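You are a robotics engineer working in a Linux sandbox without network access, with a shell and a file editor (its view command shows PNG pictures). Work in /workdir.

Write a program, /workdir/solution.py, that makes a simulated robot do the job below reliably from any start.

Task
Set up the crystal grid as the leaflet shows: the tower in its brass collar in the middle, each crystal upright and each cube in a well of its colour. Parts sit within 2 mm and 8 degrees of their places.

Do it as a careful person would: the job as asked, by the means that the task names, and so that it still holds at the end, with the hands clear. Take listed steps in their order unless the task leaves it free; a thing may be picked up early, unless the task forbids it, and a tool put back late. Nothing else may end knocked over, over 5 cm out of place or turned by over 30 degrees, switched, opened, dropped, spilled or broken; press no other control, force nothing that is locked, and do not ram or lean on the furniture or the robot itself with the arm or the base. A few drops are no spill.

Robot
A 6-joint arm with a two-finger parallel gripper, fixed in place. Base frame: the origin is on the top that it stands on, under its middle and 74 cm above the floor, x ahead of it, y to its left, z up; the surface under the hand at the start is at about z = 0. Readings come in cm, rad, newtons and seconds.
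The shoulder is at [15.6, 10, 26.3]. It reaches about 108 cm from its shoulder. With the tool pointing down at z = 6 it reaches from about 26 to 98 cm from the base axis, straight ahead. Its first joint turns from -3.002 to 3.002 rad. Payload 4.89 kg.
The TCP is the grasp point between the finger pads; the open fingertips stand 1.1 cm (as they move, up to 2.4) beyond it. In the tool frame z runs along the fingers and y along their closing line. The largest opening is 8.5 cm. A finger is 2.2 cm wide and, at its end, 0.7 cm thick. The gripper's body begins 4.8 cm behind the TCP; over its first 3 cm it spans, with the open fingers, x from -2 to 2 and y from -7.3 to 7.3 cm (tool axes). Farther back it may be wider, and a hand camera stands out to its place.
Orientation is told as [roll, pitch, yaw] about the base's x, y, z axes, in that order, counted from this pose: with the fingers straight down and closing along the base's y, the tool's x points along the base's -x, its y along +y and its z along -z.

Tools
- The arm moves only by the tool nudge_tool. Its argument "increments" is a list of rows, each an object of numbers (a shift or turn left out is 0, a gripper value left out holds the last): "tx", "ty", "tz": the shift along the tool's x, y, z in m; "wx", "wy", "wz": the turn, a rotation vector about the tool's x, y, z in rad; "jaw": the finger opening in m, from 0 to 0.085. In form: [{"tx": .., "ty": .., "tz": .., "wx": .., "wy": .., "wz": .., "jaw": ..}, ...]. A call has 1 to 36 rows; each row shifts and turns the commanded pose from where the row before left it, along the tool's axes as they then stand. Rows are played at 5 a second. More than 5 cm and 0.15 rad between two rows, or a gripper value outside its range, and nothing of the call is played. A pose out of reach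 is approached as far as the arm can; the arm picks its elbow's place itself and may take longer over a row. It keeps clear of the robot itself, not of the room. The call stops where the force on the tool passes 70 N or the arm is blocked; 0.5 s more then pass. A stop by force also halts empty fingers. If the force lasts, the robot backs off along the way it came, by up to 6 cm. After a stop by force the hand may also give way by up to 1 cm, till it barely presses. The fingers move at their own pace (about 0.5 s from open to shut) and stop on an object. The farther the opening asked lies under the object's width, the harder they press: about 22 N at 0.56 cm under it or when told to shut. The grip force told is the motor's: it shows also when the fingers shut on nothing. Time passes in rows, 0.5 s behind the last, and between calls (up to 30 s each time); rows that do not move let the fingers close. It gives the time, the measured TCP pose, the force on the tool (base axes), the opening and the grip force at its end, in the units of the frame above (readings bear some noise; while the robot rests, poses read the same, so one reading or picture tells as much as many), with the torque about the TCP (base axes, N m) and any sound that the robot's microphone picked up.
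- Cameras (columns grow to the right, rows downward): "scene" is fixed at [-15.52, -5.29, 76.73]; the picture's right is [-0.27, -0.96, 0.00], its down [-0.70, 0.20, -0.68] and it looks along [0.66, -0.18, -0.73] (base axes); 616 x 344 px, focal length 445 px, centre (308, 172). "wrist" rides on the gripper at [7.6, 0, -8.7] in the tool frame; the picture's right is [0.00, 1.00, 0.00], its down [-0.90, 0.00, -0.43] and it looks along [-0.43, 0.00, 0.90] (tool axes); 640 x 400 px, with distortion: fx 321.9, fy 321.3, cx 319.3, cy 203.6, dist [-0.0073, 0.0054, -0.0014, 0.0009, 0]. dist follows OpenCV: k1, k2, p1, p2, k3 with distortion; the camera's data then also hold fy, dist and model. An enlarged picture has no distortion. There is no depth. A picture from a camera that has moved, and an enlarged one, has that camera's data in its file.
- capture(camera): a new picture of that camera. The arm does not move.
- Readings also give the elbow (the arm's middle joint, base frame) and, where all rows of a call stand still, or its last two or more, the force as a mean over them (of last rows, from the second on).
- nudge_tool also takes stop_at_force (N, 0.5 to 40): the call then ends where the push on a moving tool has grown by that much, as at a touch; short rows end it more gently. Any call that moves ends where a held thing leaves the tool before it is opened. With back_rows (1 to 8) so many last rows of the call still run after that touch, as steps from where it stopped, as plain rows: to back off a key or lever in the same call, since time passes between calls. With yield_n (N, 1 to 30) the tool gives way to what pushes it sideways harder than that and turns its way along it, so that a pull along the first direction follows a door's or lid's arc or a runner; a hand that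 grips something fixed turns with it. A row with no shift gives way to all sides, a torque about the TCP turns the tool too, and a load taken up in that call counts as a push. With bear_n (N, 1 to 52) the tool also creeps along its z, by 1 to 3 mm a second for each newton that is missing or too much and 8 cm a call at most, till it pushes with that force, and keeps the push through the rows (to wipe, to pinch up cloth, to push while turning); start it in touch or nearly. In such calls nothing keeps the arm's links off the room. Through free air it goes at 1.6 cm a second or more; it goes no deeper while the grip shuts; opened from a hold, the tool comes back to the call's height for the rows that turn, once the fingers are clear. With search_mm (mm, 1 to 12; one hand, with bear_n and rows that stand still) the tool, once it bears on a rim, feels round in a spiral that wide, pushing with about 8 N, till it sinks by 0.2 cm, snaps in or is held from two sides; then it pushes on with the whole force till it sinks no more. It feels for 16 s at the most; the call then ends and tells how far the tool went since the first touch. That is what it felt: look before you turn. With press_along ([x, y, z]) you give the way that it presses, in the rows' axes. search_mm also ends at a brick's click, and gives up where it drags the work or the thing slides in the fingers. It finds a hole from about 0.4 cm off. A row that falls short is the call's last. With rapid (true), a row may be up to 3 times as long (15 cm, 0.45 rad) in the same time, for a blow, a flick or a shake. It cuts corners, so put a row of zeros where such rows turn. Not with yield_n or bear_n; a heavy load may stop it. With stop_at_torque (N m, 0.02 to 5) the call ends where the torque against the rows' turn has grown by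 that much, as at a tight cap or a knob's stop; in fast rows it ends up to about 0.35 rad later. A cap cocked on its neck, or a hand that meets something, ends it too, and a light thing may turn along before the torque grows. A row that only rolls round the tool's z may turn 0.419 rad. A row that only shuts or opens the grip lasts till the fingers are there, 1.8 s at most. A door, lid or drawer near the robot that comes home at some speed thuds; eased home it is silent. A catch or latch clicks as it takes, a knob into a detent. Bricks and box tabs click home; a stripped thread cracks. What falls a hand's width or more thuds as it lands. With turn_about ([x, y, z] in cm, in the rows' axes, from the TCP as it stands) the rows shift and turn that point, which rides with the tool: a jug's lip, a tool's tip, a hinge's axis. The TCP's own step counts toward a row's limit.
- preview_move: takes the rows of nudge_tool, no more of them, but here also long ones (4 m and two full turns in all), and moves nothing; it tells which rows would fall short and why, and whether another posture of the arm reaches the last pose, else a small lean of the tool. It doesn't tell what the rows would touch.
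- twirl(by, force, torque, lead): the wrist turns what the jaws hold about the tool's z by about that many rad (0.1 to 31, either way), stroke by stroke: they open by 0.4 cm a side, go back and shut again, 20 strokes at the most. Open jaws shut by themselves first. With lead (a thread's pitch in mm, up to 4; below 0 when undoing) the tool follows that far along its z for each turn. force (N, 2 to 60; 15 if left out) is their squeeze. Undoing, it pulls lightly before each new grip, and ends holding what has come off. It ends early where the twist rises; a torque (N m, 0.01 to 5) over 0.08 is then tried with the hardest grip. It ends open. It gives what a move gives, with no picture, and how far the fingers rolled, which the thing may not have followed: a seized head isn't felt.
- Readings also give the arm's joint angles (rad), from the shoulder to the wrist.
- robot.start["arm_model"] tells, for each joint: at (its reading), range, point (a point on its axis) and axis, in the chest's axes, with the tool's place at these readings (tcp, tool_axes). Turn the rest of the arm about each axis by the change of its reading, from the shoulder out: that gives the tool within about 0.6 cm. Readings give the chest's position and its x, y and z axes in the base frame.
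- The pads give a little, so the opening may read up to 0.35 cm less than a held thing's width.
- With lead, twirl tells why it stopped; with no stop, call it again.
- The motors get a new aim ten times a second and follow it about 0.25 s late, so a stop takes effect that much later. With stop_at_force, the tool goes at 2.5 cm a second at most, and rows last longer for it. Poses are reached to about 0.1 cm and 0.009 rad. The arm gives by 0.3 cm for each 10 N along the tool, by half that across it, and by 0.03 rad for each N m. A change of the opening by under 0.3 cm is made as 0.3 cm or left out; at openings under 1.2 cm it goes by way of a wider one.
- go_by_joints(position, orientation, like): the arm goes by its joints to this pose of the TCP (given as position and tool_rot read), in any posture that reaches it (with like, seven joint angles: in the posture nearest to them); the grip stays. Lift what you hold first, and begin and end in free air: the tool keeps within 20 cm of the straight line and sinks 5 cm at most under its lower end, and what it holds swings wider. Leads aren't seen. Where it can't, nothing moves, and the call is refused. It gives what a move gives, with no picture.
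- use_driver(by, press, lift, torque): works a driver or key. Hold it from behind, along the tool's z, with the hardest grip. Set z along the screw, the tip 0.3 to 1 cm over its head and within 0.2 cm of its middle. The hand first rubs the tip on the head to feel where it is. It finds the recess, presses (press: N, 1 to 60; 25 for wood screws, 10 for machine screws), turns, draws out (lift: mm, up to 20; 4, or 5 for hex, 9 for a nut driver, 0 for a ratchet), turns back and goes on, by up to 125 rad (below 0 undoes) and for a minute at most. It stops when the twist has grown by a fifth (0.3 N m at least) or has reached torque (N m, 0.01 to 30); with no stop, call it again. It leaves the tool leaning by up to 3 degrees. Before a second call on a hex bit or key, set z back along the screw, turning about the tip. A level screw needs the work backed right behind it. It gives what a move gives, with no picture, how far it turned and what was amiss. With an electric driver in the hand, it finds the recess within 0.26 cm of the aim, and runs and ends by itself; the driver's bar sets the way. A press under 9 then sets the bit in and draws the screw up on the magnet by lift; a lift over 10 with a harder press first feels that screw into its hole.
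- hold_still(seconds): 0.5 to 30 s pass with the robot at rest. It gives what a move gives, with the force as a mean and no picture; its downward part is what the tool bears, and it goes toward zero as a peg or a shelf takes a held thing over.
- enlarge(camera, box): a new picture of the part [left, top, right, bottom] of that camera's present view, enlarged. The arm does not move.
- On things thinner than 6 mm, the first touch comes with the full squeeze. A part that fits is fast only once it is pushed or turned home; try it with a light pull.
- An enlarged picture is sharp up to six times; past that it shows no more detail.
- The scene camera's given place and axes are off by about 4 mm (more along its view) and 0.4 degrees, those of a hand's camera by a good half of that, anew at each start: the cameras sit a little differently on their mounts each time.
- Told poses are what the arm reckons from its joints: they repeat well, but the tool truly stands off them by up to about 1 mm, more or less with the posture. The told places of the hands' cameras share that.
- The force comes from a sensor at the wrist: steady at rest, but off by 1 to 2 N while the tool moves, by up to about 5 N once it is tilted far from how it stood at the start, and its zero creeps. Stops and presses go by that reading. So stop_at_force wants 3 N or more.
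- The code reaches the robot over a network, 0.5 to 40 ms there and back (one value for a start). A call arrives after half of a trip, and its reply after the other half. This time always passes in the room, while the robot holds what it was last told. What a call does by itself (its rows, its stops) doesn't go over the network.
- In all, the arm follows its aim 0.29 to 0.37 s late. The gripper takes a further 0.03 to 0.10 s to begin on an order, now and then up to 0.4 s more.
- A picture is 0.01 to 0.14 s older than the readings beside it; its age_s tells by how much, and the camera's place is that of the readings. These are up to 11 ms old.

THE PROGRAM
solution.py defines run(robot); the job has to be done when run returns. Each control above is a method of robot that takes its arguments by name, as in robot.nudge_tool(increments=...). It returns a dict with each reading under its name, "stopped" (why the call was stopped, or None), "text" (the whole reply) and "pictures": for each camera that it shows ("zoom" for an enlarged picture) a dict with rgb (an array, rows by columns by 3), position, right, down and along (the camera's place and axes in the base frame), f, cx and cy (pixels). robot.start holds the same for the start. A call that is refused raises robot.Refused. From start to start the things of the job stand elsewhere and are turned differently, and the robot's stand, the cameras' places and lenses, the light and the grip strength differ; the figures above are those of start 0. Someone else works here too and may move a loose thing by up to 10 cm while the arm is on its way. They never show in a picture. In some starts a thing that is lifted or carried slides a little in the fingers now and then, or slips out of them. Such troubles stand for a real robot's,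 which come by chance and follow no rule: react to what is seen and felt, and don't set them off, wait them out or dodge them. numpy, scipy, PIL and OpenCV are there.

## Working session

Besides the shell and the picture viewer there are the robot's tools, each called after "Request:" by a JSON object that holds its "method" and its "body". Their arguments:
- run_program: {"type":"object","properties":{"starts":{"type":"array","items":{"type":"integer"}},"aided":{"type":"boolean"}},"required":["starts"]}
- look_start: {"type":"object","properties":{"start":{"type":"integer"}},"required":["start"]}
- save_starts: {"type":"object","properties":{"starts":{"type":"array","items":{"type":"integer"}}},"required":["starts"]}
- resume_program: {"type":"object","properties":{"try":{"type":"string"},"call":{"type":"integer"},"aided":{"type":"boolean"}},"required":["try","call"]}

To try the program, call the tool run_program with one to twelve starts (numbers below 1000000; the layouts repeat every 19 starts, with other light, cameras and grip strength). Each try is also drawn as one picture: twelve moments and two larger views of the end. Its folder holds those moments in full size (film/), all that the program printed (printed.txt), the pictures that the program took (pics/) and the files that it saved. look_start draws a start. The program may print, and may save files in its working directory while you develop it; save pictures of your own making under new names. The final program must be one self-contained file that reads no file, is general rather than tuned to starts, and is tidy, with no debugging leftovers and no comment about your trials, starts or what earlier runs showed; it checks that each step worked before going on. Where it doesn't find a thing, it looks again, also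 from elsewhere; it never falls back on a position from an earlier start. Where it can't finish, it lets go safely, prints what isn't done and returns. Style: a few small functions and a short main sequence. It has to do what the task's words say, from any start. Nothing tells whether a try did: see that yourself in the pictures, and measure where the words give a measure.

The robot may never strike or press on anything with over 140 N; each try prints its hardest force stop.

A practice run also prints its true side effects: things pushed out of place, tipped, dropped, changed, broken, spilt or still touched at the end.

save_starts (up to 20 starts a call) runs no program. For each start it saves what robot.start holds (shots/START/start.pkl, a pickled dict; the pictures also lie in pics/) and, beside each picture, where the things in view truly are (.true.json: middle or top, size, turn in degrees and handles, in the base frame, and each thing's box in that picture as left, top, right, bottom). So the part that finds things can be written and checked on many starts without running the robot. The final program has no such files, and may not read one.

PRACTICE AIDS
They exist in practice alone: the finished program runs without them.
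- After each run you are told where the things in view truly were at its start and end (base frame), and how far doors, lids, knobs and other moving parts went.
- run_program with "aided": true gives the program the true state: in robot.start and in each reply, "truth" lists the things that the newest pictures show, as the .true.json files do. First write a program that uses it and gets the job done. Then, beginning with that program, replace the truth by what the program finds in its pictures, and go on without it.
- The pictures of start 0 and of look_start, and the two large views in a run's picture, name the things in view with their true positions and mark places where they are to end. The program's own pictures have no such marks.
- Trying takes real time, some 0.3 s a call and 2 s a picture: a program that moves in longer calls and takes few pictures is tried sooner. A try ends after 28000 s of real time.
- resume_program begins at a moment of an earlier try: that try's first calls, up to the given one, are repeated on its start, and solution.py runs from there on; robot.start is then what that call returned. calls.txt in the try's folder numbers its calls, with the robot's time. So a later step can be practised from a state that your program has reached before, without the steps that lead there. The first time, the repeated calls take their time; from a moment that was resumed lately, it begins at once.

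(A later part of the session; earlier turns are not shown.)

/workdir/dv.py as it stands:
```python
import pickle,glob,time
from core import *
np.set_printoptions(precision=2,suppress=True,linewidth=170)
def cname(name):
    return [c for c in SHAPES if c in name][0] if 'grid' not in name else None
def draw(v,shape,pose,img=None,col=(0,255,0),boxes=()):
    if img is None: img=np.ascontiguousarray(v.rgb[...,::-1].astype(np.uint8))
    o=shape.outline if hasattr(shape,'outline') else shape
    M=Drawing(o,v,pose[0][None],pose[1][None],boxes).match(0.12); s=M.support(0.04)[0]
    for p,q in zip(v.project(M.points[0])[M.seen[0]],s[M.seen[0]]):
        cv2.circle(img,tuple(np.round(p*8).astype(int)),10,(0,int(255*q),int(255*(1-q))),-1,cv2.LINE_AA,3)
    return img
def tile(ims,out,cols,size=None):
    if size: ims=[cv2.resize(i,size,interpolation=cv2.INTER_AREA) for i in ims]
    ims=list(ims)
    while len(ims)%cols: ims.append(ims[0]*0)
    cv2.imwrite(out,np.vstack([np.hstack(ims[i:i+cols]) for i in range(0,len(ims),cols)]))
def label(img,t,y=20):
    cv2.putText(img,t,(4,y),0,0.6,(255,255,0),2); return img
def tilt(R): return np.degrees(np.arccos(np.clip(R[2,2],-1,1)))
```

```bash
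cd /workdir && cat src/80_job.py src/90_dev.py src/95_stress.py
```

```text
# ---------------------------------------------------------------- looking

class Job:
    """The robot, and what it knows."""

    def __init__(self, robot):
        self.robot, self.arm, self.world = robot, Arm(robot), None
        self.lens = View(robot.start['pictures']['wrist'])
        self.mount, self.cast = np.zeros(6), np.zeros(2)
        self.part = self.load = None
        self.eyes = []

    def picture(self, corners=None):
        corners = np.r_[0, 0, self.lens.size] if corners is None else corners
        reply = self.robot.enlarge(camera='wrist', box=[int(c) for c in corners])
        return View(reply['pictures']['zoom'], self.mount)

    def close_up(self, view, point, radius):
        """An enlarged picture round a point of a whole one."""
        size, ratio = self.lens.size, self.lens.f / view.f
        half = np.minimum(np.array([1.6, 1]) * max(radius * view.scale(point) * ratio, size[1] / 12), size / 2)
        middle = np.clip(self.lens.centre + (view.project(point) - view.centre) * ratio, half, size - half)
        return self.picture(np.r_[middle - half, middle + half].round())

    def screens(self, parts=()):
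        """The boxes that hide things from the hand's camera."""
        load = [(compose(self.arm.tool, self.load[1]), self.load[0].half)] if self.load else []
        fingers = hand_boxes(self.arm.width, self.arm.tool)[:-3]
        return self.world.ground.fixtures + fingers + load + [part.box() for part in parts]

    def route(self, goal, opening=None):
        opening = max(self.arm.width, opening or 0)
        ways = routes(self.world, self.arm.aim, goal, opening, self.load)
        return next((way for way in itertools.islice(ways, 4) if self.arm.can_follow(way + [goal])), None)

    def travel(self, goal, opening=None):
        """Goes to a pose through free air. A pose that the hand did not get to is not tried again."""
        way = self.route(goal, opening)
        arrived = way and self.arm.follow(way, opening=opening)
        self.check_hold()
        if not arrived:
            self.world.bumps.append(goal)
            raise Trouble('the hand did not get where it was to go')

    def check_hold(self):
        if self.load and not self.arm.holds(self.load[0]):
            raise Trouble('the part is no longer in the fingers')


def look_at(job, point, distance, tilts=(0.2, 0), yaws=np.arange(0, 360, 15) * DEG):
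    """Brings the hand's camera to face a point, from a side where it has not been lately."""
    sight = turn(Y * 0.17) @ CAMERA_AXIS
    options = []
    for yaw, (rank, tilt) in itertools.product(yaws, enumerate(tilts)):
        rotation = turn(Z * yaw) @ DOWN @ turn(Y * -tilt)
        eye = point - rotation @ sight * distance
        tool = eye - rotation @ CAMERA, rotation
        if Posture(tool).possible(2):
            cost = 4 * swing(job.arm.aim, tool) + 0.02 * np.linalg.norm(tool[0] - job.arm.aim[0]) + rank
            cost += sum(9 * 0.8 ** age * np.exp(-np.sum((eye - old) ** 2) / 15 ** 2) for age, old in enumerate(job.eyes))
            cost += 20 * behind(job.world.ground.fixtures, eye, point + 9 * np.array([X, -X, Y, -Y, 0 * Z])).mean()
            options.append((cost, eye, tool))
    for _, eye, tool in sorted(options, key=lambda option: option[0])[:12]:
        way = job.world.clearance([tool], 8.5) > 1.5 and job.route(tool, 8.5)
        if way and job.arm.follow(way, opening=8.5):
            job.eyes = [eye] + job.eyes[:9]
            return True
    return False


def identify(job, view, point, hint, boxes):
    """The part that lies round this point, if an enlarged picture plainly shows one."""
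    zoom = job.close_up(view, point, 6.5 if hint == 'white' else 4.5)
    best = None, 3.5
    for shape in sorted((COLLAR, TOWER, CRYSTAL, CUBE), key=lambda shape: shape is not SHAPES[hint]):
        pose, evidence, share = fit_loose_part(shape, zoom, zoom.project(point), job.world.ground, boxes)
        colour = share > 0.68 and evidence > max(best[1], {COLLAR: 12, TOWER: 6}.get(shape, 0)) and colour_of(shape, zoom, pose, job.cast)
        if colour:
            best = Part(colour, pose), evidence
            if colour == hint and share > 0.8:
                break
    return best[0]


def scan(job, anew=None):
    """Updates the loose parts from what the hand's camera shows now; anew is one to measure in any case."""
    world, view = job.world, job.picture()
    plain, odd, tints = foreground(view, world.ground, job.screens(), job.cast)
    doubtful = [anew] if anew in world.parts else []
    for part in world.loose():
        mask = silhouette(view, part.corners()) & plain
        spots = to_world(part.pose, part.shape.skin)
        in_sight = view.shows(spots) & ~behind(job.screens(p for p in world.parts if p is not part), view.eye, spots)
        if part is not anew and in_sight.mean() > 0.85 and mask.sum() > 100 and odd[mask].mean() < 0.25:
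            doubtful.append(part)
    world.lose(doubtful)
    for part in world.parts:
        odd &= ~silhouette(view, part.corners(), 0.4) if view.shows(part.pose[0], -100) else True
    leads = [(part.colour, part.pose[0]) for part in doubtful]
    leads += [(colour, view.at_height(pixel, 1.5 + world.ground.height(view.at_height(pixel, 2.0))))
              for colour, pixel in blobs(view, odd, tints)[:24]]
    found, tried = [], []
    for colour, point in leads:
        if behind([part.box() for part in found], view.eye, point[None] + unit(point - view.eye) * 5)[0]:
            continue
        if any(np.linalg.norm(point - other) < 1.2 for other in tried):
            continue
        tried.append(point)
        part = identify(job, view, point, colour, job.screens(found + [p for p in world.parts if p.well]))
        if part:
            world.add(part, found)
            found.append(part)
    return found


def search(job, first=None, rounds=1):
    """Looks over the table, from one side after another, till every part is accounted for."""
    board = job.world.ground.board
    ends = sorted([(28, -5), (-28, -5)], key=lambda end: np.linalg.norm(to_world(board, np.r_[end, 0]) - job.arm.aim[0]))
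    spots = ends + ends[::-1] + [(0, 0), (0, -24), (28, -26), (42, 8), (0, 4), (-42, 8), (-28, -26)]
    points = ([] if first is None else [first * (1, 1, 0) + Z]) + [to_world(board, np.r_[spot, -1.7]) for spot in spots]
    for point in points * rounds:
        if not job.world.missing():
            return
        if look_at(job, point, 38):
            scan(job)


def spot_plate(job):
    """The plate's rough pose from the scene camera or, looking round from high up, from the hand's."""
    views = [View(job.robot.start['pictures']['scene']), job.lens]
    for bearing in np.array([-35, 0, 35, -65, 0]) * DEG:
        pose, quality = max((search_plate(view, (45, 0), 75, 0.5) for view in views), key=lambda found: found[1])
        if quality > 0.6:
            return pose
        goal = heading(bearing) * 55 + Z * 45, turn(Z * bearing) @ DOWN
        way = way_over(job.arm.aim, goal, np.zeros((1, 3)), 45, True)
        if job.arm.can_follow(way):
            job.arm.follow(way, opening=8.5)
        views = [View(job.robot.capture(camera='scene')['pictures']['scene']), job.picture()]
    raise Trouble('the plate was not found')


def measure_plate(job):
    """Finds the plate, and from three sides of it how the hand's camera truly sits and tints."""
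    job.world = World(spot_plate(job))
    views, poses = [], []
    for k in range(8):
        plate = job.world.ground.plate
        start = np.arctan2(plate[0][1], plate[0][0]) - 0.3
        yaws = start + (1.6, 0, -1.6)[k % 3] + np.array([0, 0.3, -0.3])
        if look_at(job, plate[0], 29, (0,), yaws):
            view = job.picture()
            pose, share = lock_on_plate(view, search_plate(view, plate[0], 20, 0.3)[0], job.screens())
            if poses and np.linalg.norm(pose[0] - poses[-1][0]) > 1.5 and share > 0.5:
                views, poses = [], []
            if share > 0.5:
                views, poses = views + [view], poses + [pose]
        if len(views) == 3:
            break
    else:
        raise Trouble('the plate could not be measured')
    job.mount, plate = calibrate(views, poses)
    job.world = World(plate)
    bare = np.array([heading(a) * 14.5 for a in np.arange(0, 360, 2) * DEG if abs(np.sin(a)) < 0.8]) - Z * 1.8
    job.cast = np.median(np.vstack([tint(view.colours(to_world(plate, bare))[view.shows(to_world(plate, bare))])
                                    for view in views]), axis=0) - BOARD_TINT
    job.eyes = []


def follow_plate(job, view):
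    """Measures the plate again from where the hand is. Tells whether it is still where it was."""
    world = job.world
    old, boxes = world.ground.plate, job.screens(world.parts)
    pose, share = fit_plate(view, old, boxes, slack=(0.3, 0.3, 0.1, 0.003, 0.003, 0.01))
    if share < 0.5:
        pose, share = lock_on_plate(view, search_plate(view, old[0], 20, 0.3)[0], job.screens())
    if share < 0.5:
        return True
    world.ground.plate = new = pose[0], turn(Z * yaw_of(pose[1]))
    for part in world.parts:
        if part.well:
            part.pose = compose(new, compose(inverse(old), part.pose))
    return np.linalg.norm(new[0] - old[0]) + 10 * angle_between(new[1], old[1]) < 1


def is_hollow(world, view, well, boxes):
    """Whether it is darker where a well's cube would have its top than on the ring round it, as in an empty well."""
    top = to_world(world.seat(well), np.vstack([polygon(8, apothem, CUBE.height / 2) for apothem in (0.2, 0.4, 0.6, 0.75)]))
    inside = view.colours(top, 1.0).max(1)
    around = view.colours(to_world(world.ground.plate, ring(well, 0.55)), 1.0).max(1)
    return np.mean((inside < 0.72 * np.median(around)) & ~behind(boxes, view.eye, top)) > 0.15


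def check_seat(job, view, well):
    """By an enlarged picture: 1 if its part sits in a well, -1 if it does not, 0 if that is not plain."""
    world, shape = job.world, SHAPES[well.colour]
    part, (place, upright) = world.seated_in(well), world.seat(well)
    rotation = upright
    if shape is CUBE:
        rotation = nearest_turn(upright, CUBE_TURNS, part.pose[1])
    elif shape is COLLAR:
        rotation = turn(Z * yaw_of(part.pose[1]))
    sunk = box((-4, 4), (-4, 4), (-3, -0.03), compose(world.ground.plate, well.pose))
    boxes = job.screens(other for other in world.parts if other is not part) + [sunk]
    if not view.shows(place, 20) or Drawing(shape.outline, view, place[None], rotation[None], boxes).length.sum() < 7:
        return 0
    zoom = job.close_up(view, place, shape.radius + 1)
    if shape is CUBE and is_hollow(world, zoom, well, boxes):
        return -1
    base = place - Z * shape.height / 2
    leans = [turn(upright @ heading(way) * lean) for lean in (0.2, 0.4) for way in np.arange(0, 360, 30) * DEG]
    astray = [(base + Z * shape.width / 2 * np.hypot(*lean[2, :2]) + lean @ (place - base), lean @ rotation) for lean in leans]
    astray += [(place + Z * up, rotation) for up in (0.6, 0.9)]
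    places, turns, evidence, _ = refit(shape, zoom, astray, (0.06, 0.06, 0.03, 0.02, 0.02, 0.1), boxes=boxes)
    against = evidence[(places[:, 2] > place[2] + 0.4) | (turns[:, 2] @ rotation[2] < np.cos(0.13))].max(initial=0)
    seated = [(place + 0.09 * shift, turn(Z * yaw) @ rotation) for shift in (0 * X, X, -X, Y, -Y) for yaw in (0, -0.06, 0.06)]
    places, turns, evidence, share = refit(shape, zoom, seated, (0.06, 0.06, 0.03, 0.01, 0.01, 0.05), boxes=boxes)
    best = evidence.argmax()
    pose = places[best], turns[best]
    if share[best] < 0.55 or evidence[best] < against - 1 or np.linalg.norm((pose[0] - place)[:2]) > 0.25:
        return -1
    if colour_of(shape, zoom, pose, job.cast) not in (None, well.colour):
        return -1
    part.pose = pose
    return int(evidence[best] > against)


def look_in_hand(job, view, lifted=True):
    """Measures how the load sits in the fingers: sideways while it still rests, and how far it slid once lifted.

    Unless the picture plainly tells otherwise, it is taken to sit as it did."""
    shape, held = job.load
    tool = job.arm.tool
    place, rotation = compose(tool, held)
    closing = tool[1][:, 1]
    ahead = unit(np.cross(closing, Z))
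    up = np.cross(ahead, closing)
    on_corners = shape.sides == 6 and abs(np.sin(3 * np.arccos(np.clip(held[1][1, 0], -1, 1)))) > 0.2
    spins = (0, 0.5, -0.5) if on_corners and not shape.round else (0,)
    if lifted:
        shifts, pitches = [-up * slide for slide in (0, 0.3, -0.3, 0.6, 0.9, 1.3)], (0, 0.15, -0.15, 0.35, -0.35)
        slack = 0.03, 0.03, 0.15, 0.02, 0.02, 0.05
    else:
        shifts, pitches = [ahead * slide for slide in (0, 0.3, -0.3)], (0,)
        slack = 0.2, 0.1, 0.015, 0.01, 0.01, 0.05
    starts = [(place + shift, turn(closing * pitch) @ rotation @ turn(Z * spin))
              for shift in shifts for pitch in pitches for spin in spins]
    places, turns, evidence, share = refit(shape, view, starts, slack, np.column_stack([ahead, closing, up]),
                                           hand_boxes(job.arm.width + 0.1, tool)[:6])
    pitched = np.abs(np.cross(rotation[:, 2], turns[:, :, 2]) @ closing)
    best = np.argmax(evidence - 7 * pitched - np.minimum(2.5 * np.linalg.norm(places - place, axis=1), 0.5))
    if share[best] > 0.5:
        job.load = shape, compose(inverse(tool), (places[best], turns[best]))


# ---------------------------------------------------------------- handling

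def take(job, plan):
    """Goes over the part, measures it again and grips it."""
    arm, world, pick = job.arm, job.world, plan.pick
    old = pick.part
    job.travel(backed(pick.tool(), HOVER), pick.opening)
    near = [part for part in scan(job, old) if part.colour == old.colour and np.linalg.norm(part.pose[0] - old.pose[0]) < 1]
    if not near or angle_between(near[0].pose[1], old.pose[1]) > 0.25:
        raise Trouble('the part does not lie as it did')
    part = near[0]
    part.tries += 1
    pick = Pick(world, part, pick.hold, pick.width)
    if pick.cost == np.inf:
        raise Trouble('there is no room for the fingers')
    tool = pick.tool()
    if not (arm.follow([backed(tool, HOVER - 1), backed(tool, 5)], opening=pick.opening)
            and arm.follow([tool], step=0.5, stop_at_force=6)):
        world.bumps.append(backed(tool, HOVER))
        raise Trouble('the fingers met something')
    arm.grip(0)
    world.lose([part])
    if not arm.holds(part.shape):
        raise Trouble('the fingers did not shut on the part')
    place, rotation = compose(inverse(arm.tool), part.pose)
    job.part, job.load = part, (part.shape, (place * (1, 0, 1), rotation if part.shape.round else inverse(pick.hold)[1]))
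    look_in_hand(job, job.picture(), lifted=False)


def tool_for(job, goal):
    return compose(goal, inverse(job.load[1]))


def let_go(job):
    """Opens the fingers a little and draws them back along their length."""
    arm = job.arm
    arm.grip(min(max(arm.width, job.load[0].width if job.load else 0) + 1.0, 8.5))
    job.part = job.load = None
    arm.follow([backed(arm.aim, 6)])


def insert(job, plan):
    """Lowers the load into its well. Tells whether it is past the rim, from where it slips home once let go."""
    arm, world, well = job.arm, job.world, plan.well
    spin = world.seat(well)[1].T @ plan.goal[1]
    mouth = COLLAR.height if well.colour == 'white' else well.depth

    def home():
        return tool_for(job, compose(world.seat(well), (np.zeros(3), spin)))

    def measure():
        job.check_hold()
        view = job.picture()
        look_in_hand(job, view)
        return follow_plate(job, view)

    for _ in range(3):
        job.travel(raised(home(), mouth + 7))
        if measure():
            break
    for _ in range(3):
        if world.clearance([home()], arm.width) < -0.1 or not world.is_free(well):
            return False
        arm.follow([raised(home(), max(arm.aim[0][2] - home()[0][2], mouth + 1)), raised(home(), mouth + 1)])
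        measure()
        arm.follow([raised(home(), mouth + 0.5)])
        arm.follow([raised(home(), -0.1)], step=0.15, stop_at_force=7)
        job.check_hold()
        if arm.tool[0][2] - home()[0][2] < mouth - 0.08:
            return True
        arm.follow([raised(arm.aim, 1)])
    return False


def set_down(job, goal):
    """Lowers the load on a free spot till it touches."""
    job.travel(raised(tool_for(job, goal), 4))
    look_in_hand(job, job.picture())
    shape, held = job.load
    rotation = job.arm.aim[1] @ held[1]
    tool = tool_for(job, (goal[0], levelled(shape, rotation[None])[0][0]))
    job.arm.follow([raised(tool, 3), raised(tool, 1)])
    job.arm.follow([raised(tool, -0.3)], step=0.12, stop_at_force=3.5)
    job.check_hold()


def put_aside(job):
    """Sets the load down on a free spot, the way it is held."""
    job.part.pose = compose(job.arm.tool, job.load[1])
    for spot in free_spots(job.world, job.part):
        for goal in poses_on(spot, job.part.shape, job.part.pose[1]):
            tool = tool_for(job, goal)
            if placing_cost(job.world, job.part, tool) < np.inf and job.route(raised(tool, 4)):
                return set_down(job, goal)
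    raise Trouble('there is no free spot')


def release(job, well=None):
    """Lets go of the load where it is, and looks at the result."""
    part = job.part
    job.world.put(part, compose(job.arm.tool, job.load[1]), well)
    let_go(job)
    job.arm.follow([backed(job.arm.aim, HOVER - 6)])
    if not well:
        scan(job, part)
    elif check_seat(job, job.picture(), well) < 1:
        inspect(job, [well])


def carry_out(job, plan):
    """Takes a part and puts it in its well or on its spot."""
    take(job, plan)
    if not plan.well:
        set_down(job, plan.goal)
        release(job)
    elif insert(job, plan):
        release(job, plan.well)
    else:
        raise Trouble('the part did not go in')


def inspect(job, wells, needed=0):
    """Looks at filled wells from two sides or more. A part with fewer votes than needed has to be found anew."""
    world = job.world
    votes = {well: 0 for well in wells if world.seated_in(well)}
    for _ in range(4):
        unsettled = [well for well, vote in votes.items() if abs(vote) < 2]
        if unsettled and look_at(job, world.ground.plate[0], 30):
            view = job.picture()
            follow_plate(job, view)
            for well in unsettled:
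                votes[well] += check_seat(job, view, well)
    world.lose([world.seated_in(well) for well, vote in votes.items() if vote < needed])


def free_hand(job):
    """After a step that failed: sets down what the fingers still hold, opens them and draws back."""
    arm = job.arm
    arm.rest()
    if job.load and arm.width > 1.5:
        try:
            put_aside(job)
            return release(job)
        except Trouble:
            if arm.width > 1.5:
                arm.follow([raised(arm.aim, 1 - arm.aim[0][2])], step=0.3, stop_at_force=4)
    if arm.opening == 0:
        let_go(job)
    elif arm.aim[0][2] < 10:
        arm.follow([backed(arm.aim, 6)])


def recover(job, plan):
    """After a step that failed: frees the hand and finds the part again. It may have slipped right into its well."""
    part, last_seen = job.part, job.arm.tool[0]
    free_hand(job)
    if plan.well and part in job.world.lost and np.linalg.norm((last_seen - plan.goal[0])[:2]) < 3:
        job.world.put(part, plan.goal, plan.well)
        inspect(job, [plan.well], needed=2)
    search(job, last_seen)


def feasible(job, plan):
    """Whether there is a way for the whole plan, and the arm can follow it."""
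    world, pick = job.world, plan.pick
    tool, place = pick.tool(), compose(plan.goal, pick.hold)
    there = next(routes(world, job.arm.aim, backed(tool, HOVER), max(pick.opening, job.arm.width)), None)
    parts, world.parts = world.parts, [part for part in world.parts if part is not pick.part]
    onward = next(routes(world, tool, raised(place, 8), pick.width, (pick.part.shape, inverse(pick.hold))), None)
    world.parts = parts
    if there is None or onward is None:
        return False
    return job.arm.can_follow(there[::-4][::-1] + [tool] + onward[::-4][::-1] + [place, backed(place, HOVER)])


def fill(job, wells):
    """Fills the wells of one step of the leaflet."""
    world = job.world
    for _ in range(8 + 3 * len(wells)):
        empty = [well for well in wells if not world.seated_in(well)]
        if not empty:
            return
        search(job)
        plans = plans_for(world, world.loose([well.colour for well in empty]), empty, job.arm.aim)
        plan = next((plan for plan in plans if feasible(job, plan)), None)
        if plan is None:
            return
        try:
            carry_out(job, plan)
        except (Trouble, job.robot.Refused):
            recover(job, plan)


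def set_up(job):
    """Goes through the steps of the leaflet, checks the whole grid, and makes good what is amiss."""
    for _ in range(3):
        for step in STEPS:
            fill(job, step)
        inspect(job, WELLS[1:])
        if all(job.world.seated_in(well) for well in WELLS):
            return


def run(robot):
    job = Job(robot)
    try:
        measure_plate(job)
        set_up(job)
    except (Trouble, robot.Refused) as trouble:
        print(f'Stopped: {trouble}.')
        free_hand(job)
    empty = [well.colour for well in WELLS if not (job.world and job.world.seated_in(well))]
    print('Not in their wells: ' + ', '.join(empty) if empty else 'All parts sit in their wells.')


# ---- dev logging
import time as _t, pickle as _p, functools as _f, traceback as _tb
np.set_printoptions(precision=2, suppress=True, linewidth=200)
_S = dict(clock=0, log=[], pics=[], t0=_t.time())
def _log(*a):
    _S['log'].append('%6.1f ' % _S['clock'] + ' '.join(str(x) for x in a))
def _ps(p):
    return '%s y%.0f t%.0f' % (p[0].round(2), yaw_of(p[1]) / DEG, np.arccos(np.clip(abs(p[1][2, 2]), 0, 1)) / DEG) + (' top%s' % p[1][:, 2].round(1) if abs(p[1][2, 2]) < 0.98 else '')
def _wrap(name, after=None, before=None, owner=None):
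    fn = getattr(owner, name) if owner else globals()[name]
    @_f.wraps(fn)
    def w(*a, **k):
        b = before(*a, **k) if before else None
        r = fn(*a, **k)
        if after: after(r, b, *a, **k)
        return r
    setattr(owner, name, w) if owner else globals().__setitem__(name, w)
def _read(r, b, arm, reply):
    _S['clock'] = reply['clock']; _S['reply'] = reply
    if reply.get('stopped') and 'sank' not in reply['stopped']: _log('   STOP', reply['stopped'][:60], arm.tool[0], 'F', arm.force, 'w', arm.width)
_wrap('read', _read, owner=Arm)
def _follow(r, b, arm, poses, step=4.9, opening=None, **g):
    if g or not r: _log('   follow', r, g, 'err', poses and arm.tool[0] - poses[-1][0], 'F', arm.force - b, 'w', arm.width)
_wrap('follow', _follow, lambda arm, *a, **k: arm.force, owner=Arm)
_wrap('can_follow', lambda r, b, arm, poses: r or _log('   preview no', poses[-1][0]), owner=Arm)
def _truth(reply):
    for t in reply.get('truth') or ():
        k = t['name'], round(t.get('tilt', 0) / 30)
        if 'cube' in t['name'] and _S.get(t['name']) != k: _S[t['name']] = k; _log('      truth', t['name'], t['centre'], 'tilt', t['tilt'])
    _S['truth'] = reply.get('truth')
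    return reply
def _pic(r, b, job, corners=None):
    _S['view'] = r
    _S['pics'].append(dict(clock=_S['clock'], jpg=cv2.imencode('.jpg', r.rgb[..., ::-1].astype(np.uint8), [1, 95])[1], told=r.told, f=r.f, centre=r.centre, mount=job.mount, tool=job.arm.tool, width=job.arm.width, load=job.load and (job.load[0].height, job.load[1]), cast=job.cast, truth=_S.get('truth'),
        plate=job.world and job.world.ground.plate, board=job.world and job.world.ground.board, parts=job.world and [(p.colour, p.pose, p.well and WELLS.index(p.well)) for p in job.world.parts]))
def _n(): return '#%d' % (len(_S['pics']) - 1)
_wrap('picture', _pic, owner=Job)
def _bf(r, b, *a, **k): _S['fit0'] = _S.get('fit'); i = r[2].argmax(); _S['fit'] = (r[0][i], r[1][i]), r[2][i], r[3][i]
_wrap('refit', _bf)
_wrap('fit_loose_part', lambda r, b, sh, *a: _S.setdefault('fits', []).append('%.1f:%.0f/%.2f' % (sh.height, r[1], r[2])))
_wrap('identify', lambda r, b, job, view, point, hint, boxes: _log('   id', _n(), hint, point.round(1), '->', r and r.colour, r and _ps(r.pose), *_S.pop('fits')))
_wrap('scan', lambda r, b, job, anew=None: _log('  scan', b, 'missing', job.world.missing() or ''), lambda *a: '#%d' % len(_S['pics']))
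_wrap('look_at', lambda r, b, job, point, *a: _log('  look_at', point.round(), r, _ps(job.arm.tool)))
_wrap('measure_plate', lambda r, b, job: _log('plate', _ps(job.world.ground.plate), 'mount', job.mount[:3], job.mount[3:] * 100, 'cast', job.cast))
_wrap('fit_plate', lambda r, b, *a, **k: _S.__setitem__('ps', r[1]))
_wrap('follow_plate', lambda r, b, job, view: _log('   plate', _n(), r, job.world.ground.plate[0] - b[0], '%.3f sh %.2f' % (angle_between(b[1], job.world.ground.plate[1]), _S['ps'])), lambda job, view: job.world.ground.plate)
_wrap('look_in_hand', lambda r, b, job, view, lifted=1: _log('   hand' if lifted else '   grip', _n(), True, job.load[1][0] - b[0], Rotation.from_matrix(job.load[1][1] @ b[1].T).as_rotvec() / DEG, 'ev %.1f sh %.2f' % _S['fit'][1:], 'w', job.arm.width), lambda job, view, lifted=1: job.load[1])
def _cs(r, b, job, view, well):
    d = compose(inverse(b[0]), _S['fit'][0]) if _n() != b[1] else None
    _log('   seat', _n(), well.colour, r, *([] if d is None else [d[0], Rotation.from_matrix(d[1]).as_rotvec() / DEG, 'ev %.1f sh %.2f' % _S['fit'][1:], 'alt %.1f' % _S['fit0'][1]]))
_wrap('check_seat', _cs, lambda job, view, well: (job.world.seat(well), _n()))
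_wrap('carry_out', None, lambda job, plan: _log('PLAN', plan.pick.part.colour, _ps(plan.pick.part.pose), 'well' if plan.well else 'SPOT', plan.goal[0].round(1), 'cost %.1f/%.1f' % (plan.cost, plan.pick.cost), 'pick', _ps(plan.pick.tool()), 'place', _ps(compose(plan.goal, plan.pick.hold)), 'open', plan.pick.opening))
_wrap('take', lambda r, b, job, plan: _log('  took', job.part.colour, 'w', job.arm.width))
_wrap('insert', lambda r, b, job, plan: _log('  insert', r))
_wrap('free_hand', None, lambda job: _log('TROUBLE', __import__('sys').exc_info()[1]))
_run = run
def run(robot):
    class Spy:
        def __getattr__(self, name):
            v = getattr(robot, name)
            return (lambda **k: _truth(v(**k))) if name == 'enlarge' else v
    try:
        _run(Spy())
    except BaseException:
        _log(_tb.format_exc()); print(_tb.format_exc()[-600:])
    finally:
        open('log.txt', 'w').write('\n'.join(_S['log']) + '\n'); _p.dump(_S['pics'], open('pics.pkl', 'wb'))
        print('sim %.0f real %.0f cpu %.0f pics %d troubles %d spots %d' % (_S['clock'], _t.time() - _S['t0'], _t.process_time(), len(_S['pics']), sum('TROUBLE' in l for l in _S['log']), sum('SPOT' in l for l in _S['log'])))

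# ---- dev stress: drops at random
_init = Job.__init__
def _init2(job, robot):
    _init(job, robot); _S['job'] = job; _S['drops'] = 0
    _S['rng'] = np.random.default_rng(int(job.lens.rgb.sum()) % 100000)
Job.__init__ = _init2
_follow0 = Arm.follow
def _follow2(arm, poses, step=4.9, opening=None, **guard):
    job, rng = _S['job'], _S['rng']
    if job.load and not guard and arm.opening == 0 and arm.width > 1.5 and poses and _S['drops'] < 9:
        full = [pose for a, b in zip([arm.aim] + poses, poses) for pose in straight(a, b, step)]
        p = (0.3 if len(full) > 3 else 0.06) * (0.5 if job.load[0] is CUBE else 1.0 if job.part.tries < 3 else 0.3)
        if full and rng.random() < p:
            k = int(rng.integers(min(1, len(full) - 1), len(full)))
            way = full[:k + 3][:36]; rows = arm.rows(way); rows[min(k, len(rows) - 1)]['jaw'] = (arm.width + 1.5) / 100
            arm.read(arm.robot.nudge_tool(increments=rows)); arm.aim = way[-1]
            arm.follow([raised(arm.aim, max(0, 12 - arm.aim[0][2]))]) if False else None
            _S['drops'] += 1; _log('DROP', job.part.colour, full[k][0])
            if arm.aim[0][2] < 14: _follow0(arm, [raised(arm.aim, 14 - arm.aim[0][2])])
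            arm.grip(0)
            return False
    return _follow0(arm, poses, step, opening, **guard)
Arm.follow = _follow2
```

```bash
cd /workdir && cat t_plan.py rp.py tv.py sm.py ed.py; ls runs | tail -30
```

```text
from dv import *
import sys
POS=pickle.load(open('poses.pkl','rb')); C=pickle.load(open('calib.pkl','rb'))
class FA:
    width=8.5
    def can_follow(s,p): return True
class J: pass
for f,(m,P) in C.items():
    L=pickle.load(open(f,'rb')); W=World(P)
    for e in L:
        if e['tag']=='near':
            t=e['target']; c=cname(t['name']); v=View(e['pic'],m); W.add(Part(c,fit_loose_part(SHAPES[c],v,v.project(np.array(t['centre'])),W.ground)[0]))
    j=J(); j.world=W; j.arm=FA(); j.arm.aim=(P[0]+Z*20,DOWN); out=[]; t0=time.time()
    for step in WELLS[:1], WELLS[1:2], WELLS[2:8], WELLS[8:]:
        for _ in range(12):
            empty=[w for w in step if not W.seated_in(w)]
            if not empty: break
            pl=next((p for p in plans_for(W,W.loose([w.colour for w in empty]),empty,j.arm.aim) if feasible(j,p)),None)
            if pl is None: out.append('NOPLAN '+str([w.colour for w in empty])); break
            pt=pl.pick.part; place=compose(pl.goal,pl.pick.hold); ti=180-tilt(pl.pick.tool()[1])
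            if pl.cost>2.5 or not pl.well: out.append('%s%s %.1f t%.0f/%.0f'%(pt.colour,'' if pl.well else ' SPOT',pl.cost,ti,180-tilt(place[1])))
            pt.pose=pl.goal; pt.well=pl.well; j.arm.aim=backed(place,HOVER); j.arm.width=pt.shape.width+1
    print(f[9:-8],'%.0fs'%(time.time()-t0),out)
from dv import *
def load(run): return pickle.load(open('runs/%s/pics.pkl'%run,'rb'))
def view(e):
    img=cv2.imdecode(e['jpg'],1)
    p,A=e['told']
    return View(dict(rgb=img[...,::-1],f=e['f'],cx=e['centre'][0],cy=e['centre'][1],position=p,right=A[:,0],down=A[:,1],along=A[:,2]),e['mount'])
def show(run,ns,out='view/a.png',cols=2,size=None):
    L=load(run); tile([label(cv2.imdecode(L[n]['jpg'],1),'#%d %.0fs'%(n,L[n]['clock'])) for n in ns],out,cols,size or (640,397))
if __name__=='__main__':
    import sys
    ns=[int(a) for a in sys.argv[2:]]
    show(sys.argv[1],ns,cols=2 if len(ns)<5 else 3,size=None if len(ns)<5 else (480,298))
from rp import *
import sys
ims=[]
for a in sys.argv[1:]:
    run,ns=a.split(':'); L=load(run)
    for n in map(int,ns.split(',')):
        e=L[n]; v=view(e)
        t=sorted([t for t in e['truth'] or [] if cname(t['name'])],key=lambda t:np.linalg.norm(v.project(np.array(t['centre']))-v.size/2))[:1]
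        print(run,n,[(x['name'][:6],x['centre'],x['yaw'],x.get('tilt')) for x in t])
        ims.append(label(cv2.imdecode(e['jpg'],1),'%s #%d'%(run[-2:],n)))
tile(ims,'view/a.png',3 if len(ims)<10 else 4,(480,298) if len(ims)<10 else (400,248))
import sys,re
# short story of a run: only the plans that are not plain successes
for run in sys.argv[1:]:
    print('==',run); blocks=[[]]
    for l in open('runs/%s/log.txt'%run):
        if ' PLAN ' in l: blocks.append([])
        blocks[-1].append(l.rstrip())
    for b in blocks[1:]:
        t='\n'.join(b)
        if 'TROUBLE' not in t and 'SPOT' not in t and ' -1 ' not in t and 'look_at' not in t: continue
        m=re.match(r' *([\d.]+) PLAN (\w+) (\[.*?\]) y\S+ t(\d+).*?(well|SPOT) (\[.*?\]) cost (\S+) pick .*? t(\d+).*place .*? t(\d+)',b[0])
        out='%s %s %s t%s %s %s c%s %s/%s'%tuple(re.sub(' +',' ',x) for x in m.groups())
        n=0
        for l in b[1:]:
            if 'DROP' in l: out+=' DROP'+re.sub(' +',' ',l[l.index('['):])
            if 'TROUBLE' in l: out+=' !'+l.split('TROUBLE')[1].replace(' the part','').replace(' is no longer in the fingers','gone')
            if 'look_at' in l: n+=1
            if re.search(r'seat #\d+ \w+ -1',l): out+=' '+''.join(re.search(r'seat (#\d+) (\w)',l).groups())+'-'
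        print(out,'looks%d'%n if n else '')
def sub(f,a,b,n=1):
    f='src/'+[x for x in __import__('os').listdir('src') if x.startswith(f)][0]
    s=open(f).read(); assert s.count(a)>=1,(f,a); open(f,'w').write(s.replace(a,b) if n==0 else s.replace(a,b,n))
def func(f,name,text):
    import re,os
    f='src/'+[x for x in os.listdir('src') if x.startswith(f)][0]
    s=open(f).read()
    m=re.search(r'^( *)def %s\(.*?(?=\n\n+\1[^ \n]|\n\n\n|\n*\Z)'%name,s,re.S|re.M); assert m,name
    open(f,'w').write(s[:m.start()]+text.strip('\n')+s[m.end():])
020_start24
020_start27
020_start29
020_start30
020_start33
020_start35
020_start36
020_start37
021_start19
021_start23
022_start23
022_start29
022_start36
022_start40
022_start41
022_start43
022_start44
022_start45
022_start47
022_start50
022_start51
022_start53
023_start57
023_start60
023_start61
023_start69
023_start72
023_start75
023_start76
023_start79
```

```bash
cd /workdir && python sm.py 023_start57 023_start69 023_start72 023_start75 023_start76 023_start79 023_start61| cut -c1-200; cat dv.py
```

```text
== 023_start57
45.6 white [ 73.55 -30.69 5.1 ] t0 well [ 48.5 -34. 6.3] c0.2/0.0 0/0 DROP[ 48.53 -34.03 9.7 ] !gone looks2
78.3 pink [ 64.43 -36.1 3.35] t0 well [ 45.5 -39.2 4.2] c0.1/0.0 0/0 DROP[ 49.31 -38.56 12.1 ] !gone #39p- #41p- looks3
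135.5 purple [ 30.03 -29.3 3.36] t0 well [ 42.6 -33.9 4.3] c0.0/0.0 0/0 DROP[ 42.57 -34.03 10.27] !gone #56p- #58p- looks25
267.2 purple [ 72.82 -37.02 3.35] t0 well [ 42.6 -33.9 4.2] c0.1/0.0 0/0 ! did not go in looks1
412.1 blue [ 25.05 -24.19 2.01] t0 well [ 39.9 -28.9 3.1] c2.9/0.0 0/0 ! did not go in 
434.6 red [ 22.14 -29.18 2.01] t0 well [ 40. -38.9 3.1] c0.3/0.0 0/0 ! the fingers did not shut on looks1
514.9 blue [ 36.6 -15.98 1.12] t0 well [ 40. -28.9 3.1] c2.8/0.0 0/0 ! did not go in 
557.2 blue [ 36.65 -16.04 1.11] t0 SPOT [ 38.6 -10. 1.1] c0.1/0.0 0/0 
575.5 blue [38.61 -9.96 1.13] t0 SPOT [44.6 -8. 1.1] c0.0/0.0 0/0 
592.5 blue [44.61 -8.08 1.11] t0 SPOT [ 50.6 -10. 1.1] c0.0/0.0 0/0 
610.0 blue [ 50.66 -10.03 1.12] t0 SPOT [50.6 -4. 1.1] c0.0/0.0 0/0 
627.4 blue [50.63 -4.06 1.12] t0 SPOT [44.6 -4. 1.1] c0.0/0.0 0/0 
645.0 blue [44.67 -4.06 1.12] t0 SPOT [ 46.6 -10. 1.1] c0.0/0.0 0/0 
662.8 blue [ 46.65 -10.04 1.11] t0 SPOT [ 40.6 -10. 1.1] c0.0/0.0 0/0 
680.7 blue [40.57 -9.92 1.12] t0 SPOT [ 46.6 -10. 1.1] c0.0/0.0 0/0 
698.0 blue [ 46.7 -10.09 1.12] t0 SPOT [ 40.6 -10. 1.1] c0.0/0.0 0/0 
715.3 blue [ 40.61 -10.03 1.12] t0 SPOT [40.6 -4. 1.1] c0.0/0.0 0/0 
732.8 blue [40.65 -4.02 1.11] t0 SPOT [ 42.6 -10. 1.1] c0.0/0.0 0/0 
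750.2 blue [42.7 -9.94 1.11] t0 SPOT [48.6 -8. 1.1] c0.0/0.0 0/0 
767.7 blue [48.63 -7.98 1.12] t0 SPOT [42.6 -8. 1.1] c0.0/0.0 0/0 
785.2 blue [42.63 -8.07 1.12] t0 SPOT [ 48.6 -10. 1.1] c0.0/0.0 0/0 
802.5 blue [ 48.63 -10.04 1.12] t0 SPOT [ 42.6 -10. 1.1] c0.0/0.0 0/0 
819.8 blue [42.62 -9.95 1.11] t0 SPOT [48.6 -8. 1.1] c0.0/0.0 0/0 
837.1 blue [48.67 -8.06 1.12] t0 SPOT [42.6 -8. 1.1] c0.0/0.0 0/0 
854.5 blue [42.65 -7.98 1.12] t0 SPOT [ 48.6 -10. 1.1] c0.0/0.0 0/0 looks2
882.3 purple [ 41.78 -32.12 3.78] t90 SPOT [ 30.6 -27.9 1.9] c6.4/4.2 0/0 ! there is no room for the fingers 
888.8 blue [ 48.61 -10. 1.12] t0 well [ 39.9 -29. 3.1] c2.7/0.0 0/0 looks2
917.4 purple [ 41.77 -32.15 3.68] t90 SPOT [ 26.5 -33.9 1.9] c7.2/4.3 0/0 
943.1 purple [ 26.64 -33.94 1.89] t90 SPOT [ 26.5 -33.9 3.4] c4.7/2.0 35/55 
963.0 purple [ 26.61 -34. 3.34] t0 well [ 42.6 -33.9 4.2] c0.2/0.0 0/0 looks2
== 023_start69
20.4 brass [ 21.42 -36.57 1.79] t0 well [ 48.4 -33.8 2.9] c0.3/0.0 0/0 DROP[ 38.3 -34.87 14.49] !gone looks5
58.9 brass [ 35.19 -35.1 3.05] t35 well [ 48.4 -33.8 2.9] c1.8/1.5 35/0 ! does not lie as it did looks1
72.3 brass [ 35.26 -35.04 3.01] t35 well [ 48.4 -33.8 2.9] c1.9/1.5 35/0 ! does not lie as it did looks1
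209.7 purple [ 80.45 -30.36 3.35] t0 well [ 51.5 -39. 4.3] c0.2/0.0 0/0 DROP[ 72.17 -32.78 12.08] !gone looks1
297.7 orange [ 76.87 -22.87 2.01] t0 well [ 48.4 -43.7 3.1] c0.3/0.0 0/0 ! the fingers did not shut on looks1
338.7 yellow [ 83.32 -35.27 2. ] t0 well [ 57.1 -38.9 3.1] c0.3/0.0 0/0 !gone looks1
394.7 orange [ 77.34 -31.86 2.01] t0 well [ 48.4 -43.7 3.1] c0.2/0.0 0/0 !gone looks1
433.8 blue [ 11.15 -28.43 1.56] t24 SPOT [ 16.4 -35.7 2. ] c2.9/1.0 23/35 
456.5 blue [ 16.49 -35.71 2.02] t0 well [ 40. -28.9 3.1] c0.2/0.0 0/0 looks2
== 023_start72
42.9 white [ 74.45 -30.4 5.11] t0 well [ 48.5 -34.1 6.3] c0.2/0.0 0/0 DROP[ 74.43 -30.41 16.77] !gone looks1
60.3 white [ 74.28 -30.59 5.11] t0 well [ 48.5 -34.1 6.3] c0.3/0.1 0/0 DROP[ 74.34 -30.57 16.81] !gone looks1
99.2 purple [ 32.11 -32.78 3.35] t0 well [ 51.5 -28.8 4.3] c0.0/0.0 0/0 DROP[ 51.58 -28.84 13.26] !gone #47p- #49p- looks3
127.9 purple [ 48.05 -29.59 5.21] t0 well [ 51.5 -28.8 4.3] c0.5/0.4 0/0 DROP[ 51.52 -28.86 6.71] !gone #58p- #60p- looks4
170.6 purple [ 51.41 -29.02 4.93] t5 well [ 51.5 -28.9 4.3] c0.2/0.2 5/0 ! did not go in 
204.8 pink [ 69.03 -29.34 3.35] t0 well [ 45.3 -28.8 4.2] c0.1/0.0 0/0 DROP[ 45.34 -28.76 6.81] !gone #81p- #83p- looks5
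251.2 pink [ 45.26 -28.7 4.89] t5 well [ 45.3 -28.9 4.2] c0.3/0.2 5/0 ! does not lie as it did looks1
347.3 purple [ 83.31 -23.63 3.36] t0 well [ 42.4 -34.1 4.3] c0.1/0.0 0/0 DROP[ 42.3 -34.09 6.81] !gone #131p- #133p- looks12
434.3 purple [ 42.19 -33.78 4.63] t10 well [ 42.4 -34.1 4.3] c0.7/0.4 10/0 ! does not lie as it did looks23
533.0 purple [ 54.45 -15.34 2.45] t0 well [ 51.4 -39.2 4.3] c0.2/0.0 0/0 looks22
650.9 teal [ 31.99 -24.69 2. ] t0 well [ 48.2 -24.1 3.1] c0.2/0.0 0/0 DROP[ 32.03 -24.67 11.86] !gone looks1
675.7 orange [ 65.04 -24.65 2. ] t0 well [ 48.5 -43.9 3.1] c0.3/0.0 0/0 ! the fingers did not shut on looks1
757.2 green [ 83.96 -34.62 2.01] t0 well [ 56.9 -29. 3.1] c0.2/0.0 0/0 DROP[ 83.95 -34.62 11.96] !gone looks1
795.8 teal [ 32.1 -24.71 2. ] t0 well [ 48.2 -24.1 3.1] c0.3/0.0 0/0 DROP[ 48.27 -24.12 10.15] !gone looks2
819.2 green [ 84.18 -34.81 2. ] t0 well [ 56.9 -29. 3.1] c0.2/0.0 0/0 looks3
859.6 purple [ 41.6 -33.34 5.19] t11 well [ 42.4 -34.1 4.3] c0.7/0.6 11/0 ! does not lie as it did looks34
1024.7 purple [ 42.22 -33.82 4.64] t7 well [ 42.3 -34.1 4.3] c1.6/1.3 7/0 ! does not lie as it did looks6
1055.8 purple [ 42.11 -33.83 4.59] t10 well [ 42.3 -34.1 4.3] c1.8/1.5 10/0 ! does not lie as it did looks10
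1104.9 purple [ 42.22 -33.85 4.64] t7 well [ 42.3 -34.1 4.3] c1.5/1.2 7/0 ! did not go in 
1142.4 purple [ 26.44 -34.17 3.35] t0 well [ 42.2 -33.9 4.3] c0.1/0.0 0/0 looks3
== 023_start75
19.6 brass [54.81 4.61 1.7 ] t0 well [32.2 23. 2.9] c0.4/0.0 0/0 ! there is no room for the fingers 
107.8 pink [46.32 0.67 3.36] t0 well [30.6 17.3 4.3] c0.1/0.0 0/0 DROP[41.1 6.18 12.05] !gone looks1
125.0 purple [ 9.84 38.04 3.35] t0 well [33.8 28.8 4.3] c0.1/0.0 0/0 DROP[18.81 34.59 12.04] !gone looks1
143.8 pink [53.37 -6.42 3.36] t0 well [30.6 17.3 4.3] c0.2/0.0 0/0 DROP[36.33 11.29 12.08] !gone #63p- #65p- looks3
173.2 purple [ 6.83 50.28 2.46] t0 well [33.7 28.8 4.2] c0.2/0.0 0/0 DROP[17.53 41.7 12.09] !gone looks1
238.9 pink [42.68 4.62 3.36] t0 well [38. 24.5 4.3] c0.1/0.0 0/0 DROP[37.99 24.53 6.81] !gone #94p- #96p- looks8
302.9 pink [38.32 24.31 4.65] t8 well [38. 24.6 4.2] c0.4/0.3 8/0 DROP[37.96 24.07 8.08] !gone #116p- #118p- looks3
366.9 pink [40.14 25.37 3.81] t90 SPOT [50.5 15.9 1.9] c2.6/0.0 0/0 
388.4 pink [50.56 16. 1.91] t90 SPOT [50.5 15.9 3.4] c4.7/3.0 55/35 
466.9 green [ 3.41 34.45 2.01] t0 well [22.8 25.6 3.1] c0.1/0.0 0/0 DROP[ 3.43 34.44 11.79] !gone looks1
529.6 teal [61.78 -2.17 1.1 ] t90 SPOT [57.6 3.1 2. ] c2.5/0.4 0/0 DROP[59.7 0.48 11.82] !gone looks1
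548.4 green [ 5.31 35.38 2. ] t90 SPOT [ 8.2 38.6 2. ] c2.6/0.0 0/0 
573.9 green [ 8.22 38.78 2. ] t90 SPOT [ 8.2 38.6 2. ] c4.6/2.9 55/35 
595.7 green [ 8.09 38.67 2.06] t0 well [22.8 25.6 3.1] c0.1/0.0 0/0 DROP[ 8.16 38.72 11.88] !gone looks5
641.5 teal [63.85 -4.45 1.1 ] t90 SPOT [57.6 3.1 2. ] c2.0/0.0 0/0 
661.8 teal [57.55 3.13 2.01] t90 SPOT [57.6 3.1 2. ] c4.5/1.9 35/55 
681.2 teal [57.55 3.24 2.03] t0 well [25.2 16. 3.1] c1.4/0.5 12/12 looks2
== 023_start76
41.8 white [ 73.54 -30.66 5.12] t0 well [ 48.4 -34. 6.3] c0.2/0.0 0/0 !gone looks1
58.8 white [ 74.44 -30.8 5.11] t0 well [ 48.4 -34. 6.3] c0.0/0.0 0/0 DROP[ 55.88 -33.08 16.85] !gone #35w- #37w- looks3
129.1 purple [ 29.95 -29.25 3.35] t0 well [ 51.5 -39.1 4.3] c0.0/0.0 0/0 !gone looks1
168.4 pink [ 17.35 -29.03 3.36] t0 well [ 54.5 -33.9 4.2] c0.1/0.0 0/0 DROP[ 54.57 -33.96 6.71] !gone looks2
373.5 green [ 83.54 -35.35 1.99] t0 well [ 57. -29. 3.1] c0.2/0.0 0/0 looks2
== 023_start79
104.6 pink [ 18.45 -43.25 3.36] t0 well [ 49.6 -38.9 4.3] c0.2/0.0 0/0 DROP[ 18.39 -43.23 17.56] !gone looks1
246.5 blue [ 20.07 -29.15 2.02] t0 well [ 35. -34. 3.1] c0.1/0.0 0/0 DROP[ 32.02 -33.12 11.89] !gone #98b- #100b- looks3
269.5 yellow [ 70.51 -30.31 2.01] t0 well [ 52.2 -43.9 3.1] c0.3/0.0 0/0 DROP[ 67.89 -32.27 11.91] !gone looks1
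330.1 blue [ 28.19 -34.07 2.01] t90 SPOT [ 25.6 -31. 2. ] c5.5/2.7 35/55 DROP[ 24.69 -32.49 7.56] !gone looks1
375.2 yellow [ 71.08 -32.64 2. ] t90 SPOT [ 71.6 -32.8 2. ] c4.5/2.4 45/45 
396.1 yellow [ 71.54 -32.66 2.04] t0 well [ 52.2 -43.8 3.1] c0.1/0.0 0/0 looks2
== 023_start61
28.2 brass [ 34.78 -18.82 1.39] t14 well [58.4 10.3 2.9] c0.9/0.9 14/0 DROP[58.39 10.25 12.73] !gone looks2
204.8 teal [40.04 5.27 1.99] t0 well [51.4 17.3 3.1] c0.3/0.0 0/0 ! the fingers did not shut on looks1
241.5 orange [77.37 26.4 2.01] t0 well [65.3 3.3 3.1] c0.1/0.0 0/0 DROP[65.34 3.28 6.51] !gone looks2
344.3 teal [43.15 -1.73 2. ] t0 well [51.3 17.2 3.1] c0.2/0.0 0/0 looks2
import pickle,glob,time
from core import *
np.set_printoptions(precision=2,suppress=True,linewidth=170)
def cname(name):
    return [c for c in SHAPES if c in name][0] if 'grid' not in name else None
def draw(v,shape,pose,img=None,col=(0,255,0),boxes=()):
    if img is None: img=np.ascontiguousarray(v.rgb[...,::-1].astype(np.uint8))
    o=shape.outline if hasattr(shape,'outline') else shape
    M=Drawing(o,v,pose[0][None],pose[1][None],boxes).match(0.12); s=M.support(0.04)[0]
    for p,q in zip(v.project(M.points[0])[M.seen[0]],s[M.seen[0]]):
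        cv2.circle(img,tuple(np.round(p*8).astype(int)),10,(0,int(255*q),int(255*(1-q))),-1,cv2.LINE_AA,3)
    return img
def tile(ims,out,cols,size=None):
    if size: ims=[cv2.resize(i,size,interpolation=cv2.INTER_AREA) for i in ims]
    ims=list(ims)
    while len(ims)%cols: ims.append(ims[0]*0)
    cv2.imwrite(out,np.vstack([np.hstack(ims[i:i+cols]) for i in range(0,len(ims),cols)]))
def label(img,t,y=20):
    cv2.putText(img,t,(4,y),0,0.6,(255,255,0),2); return img
def tilt(R): return np.degrees(np.arccos(np.clip(R[2,2],-1,1)))
```

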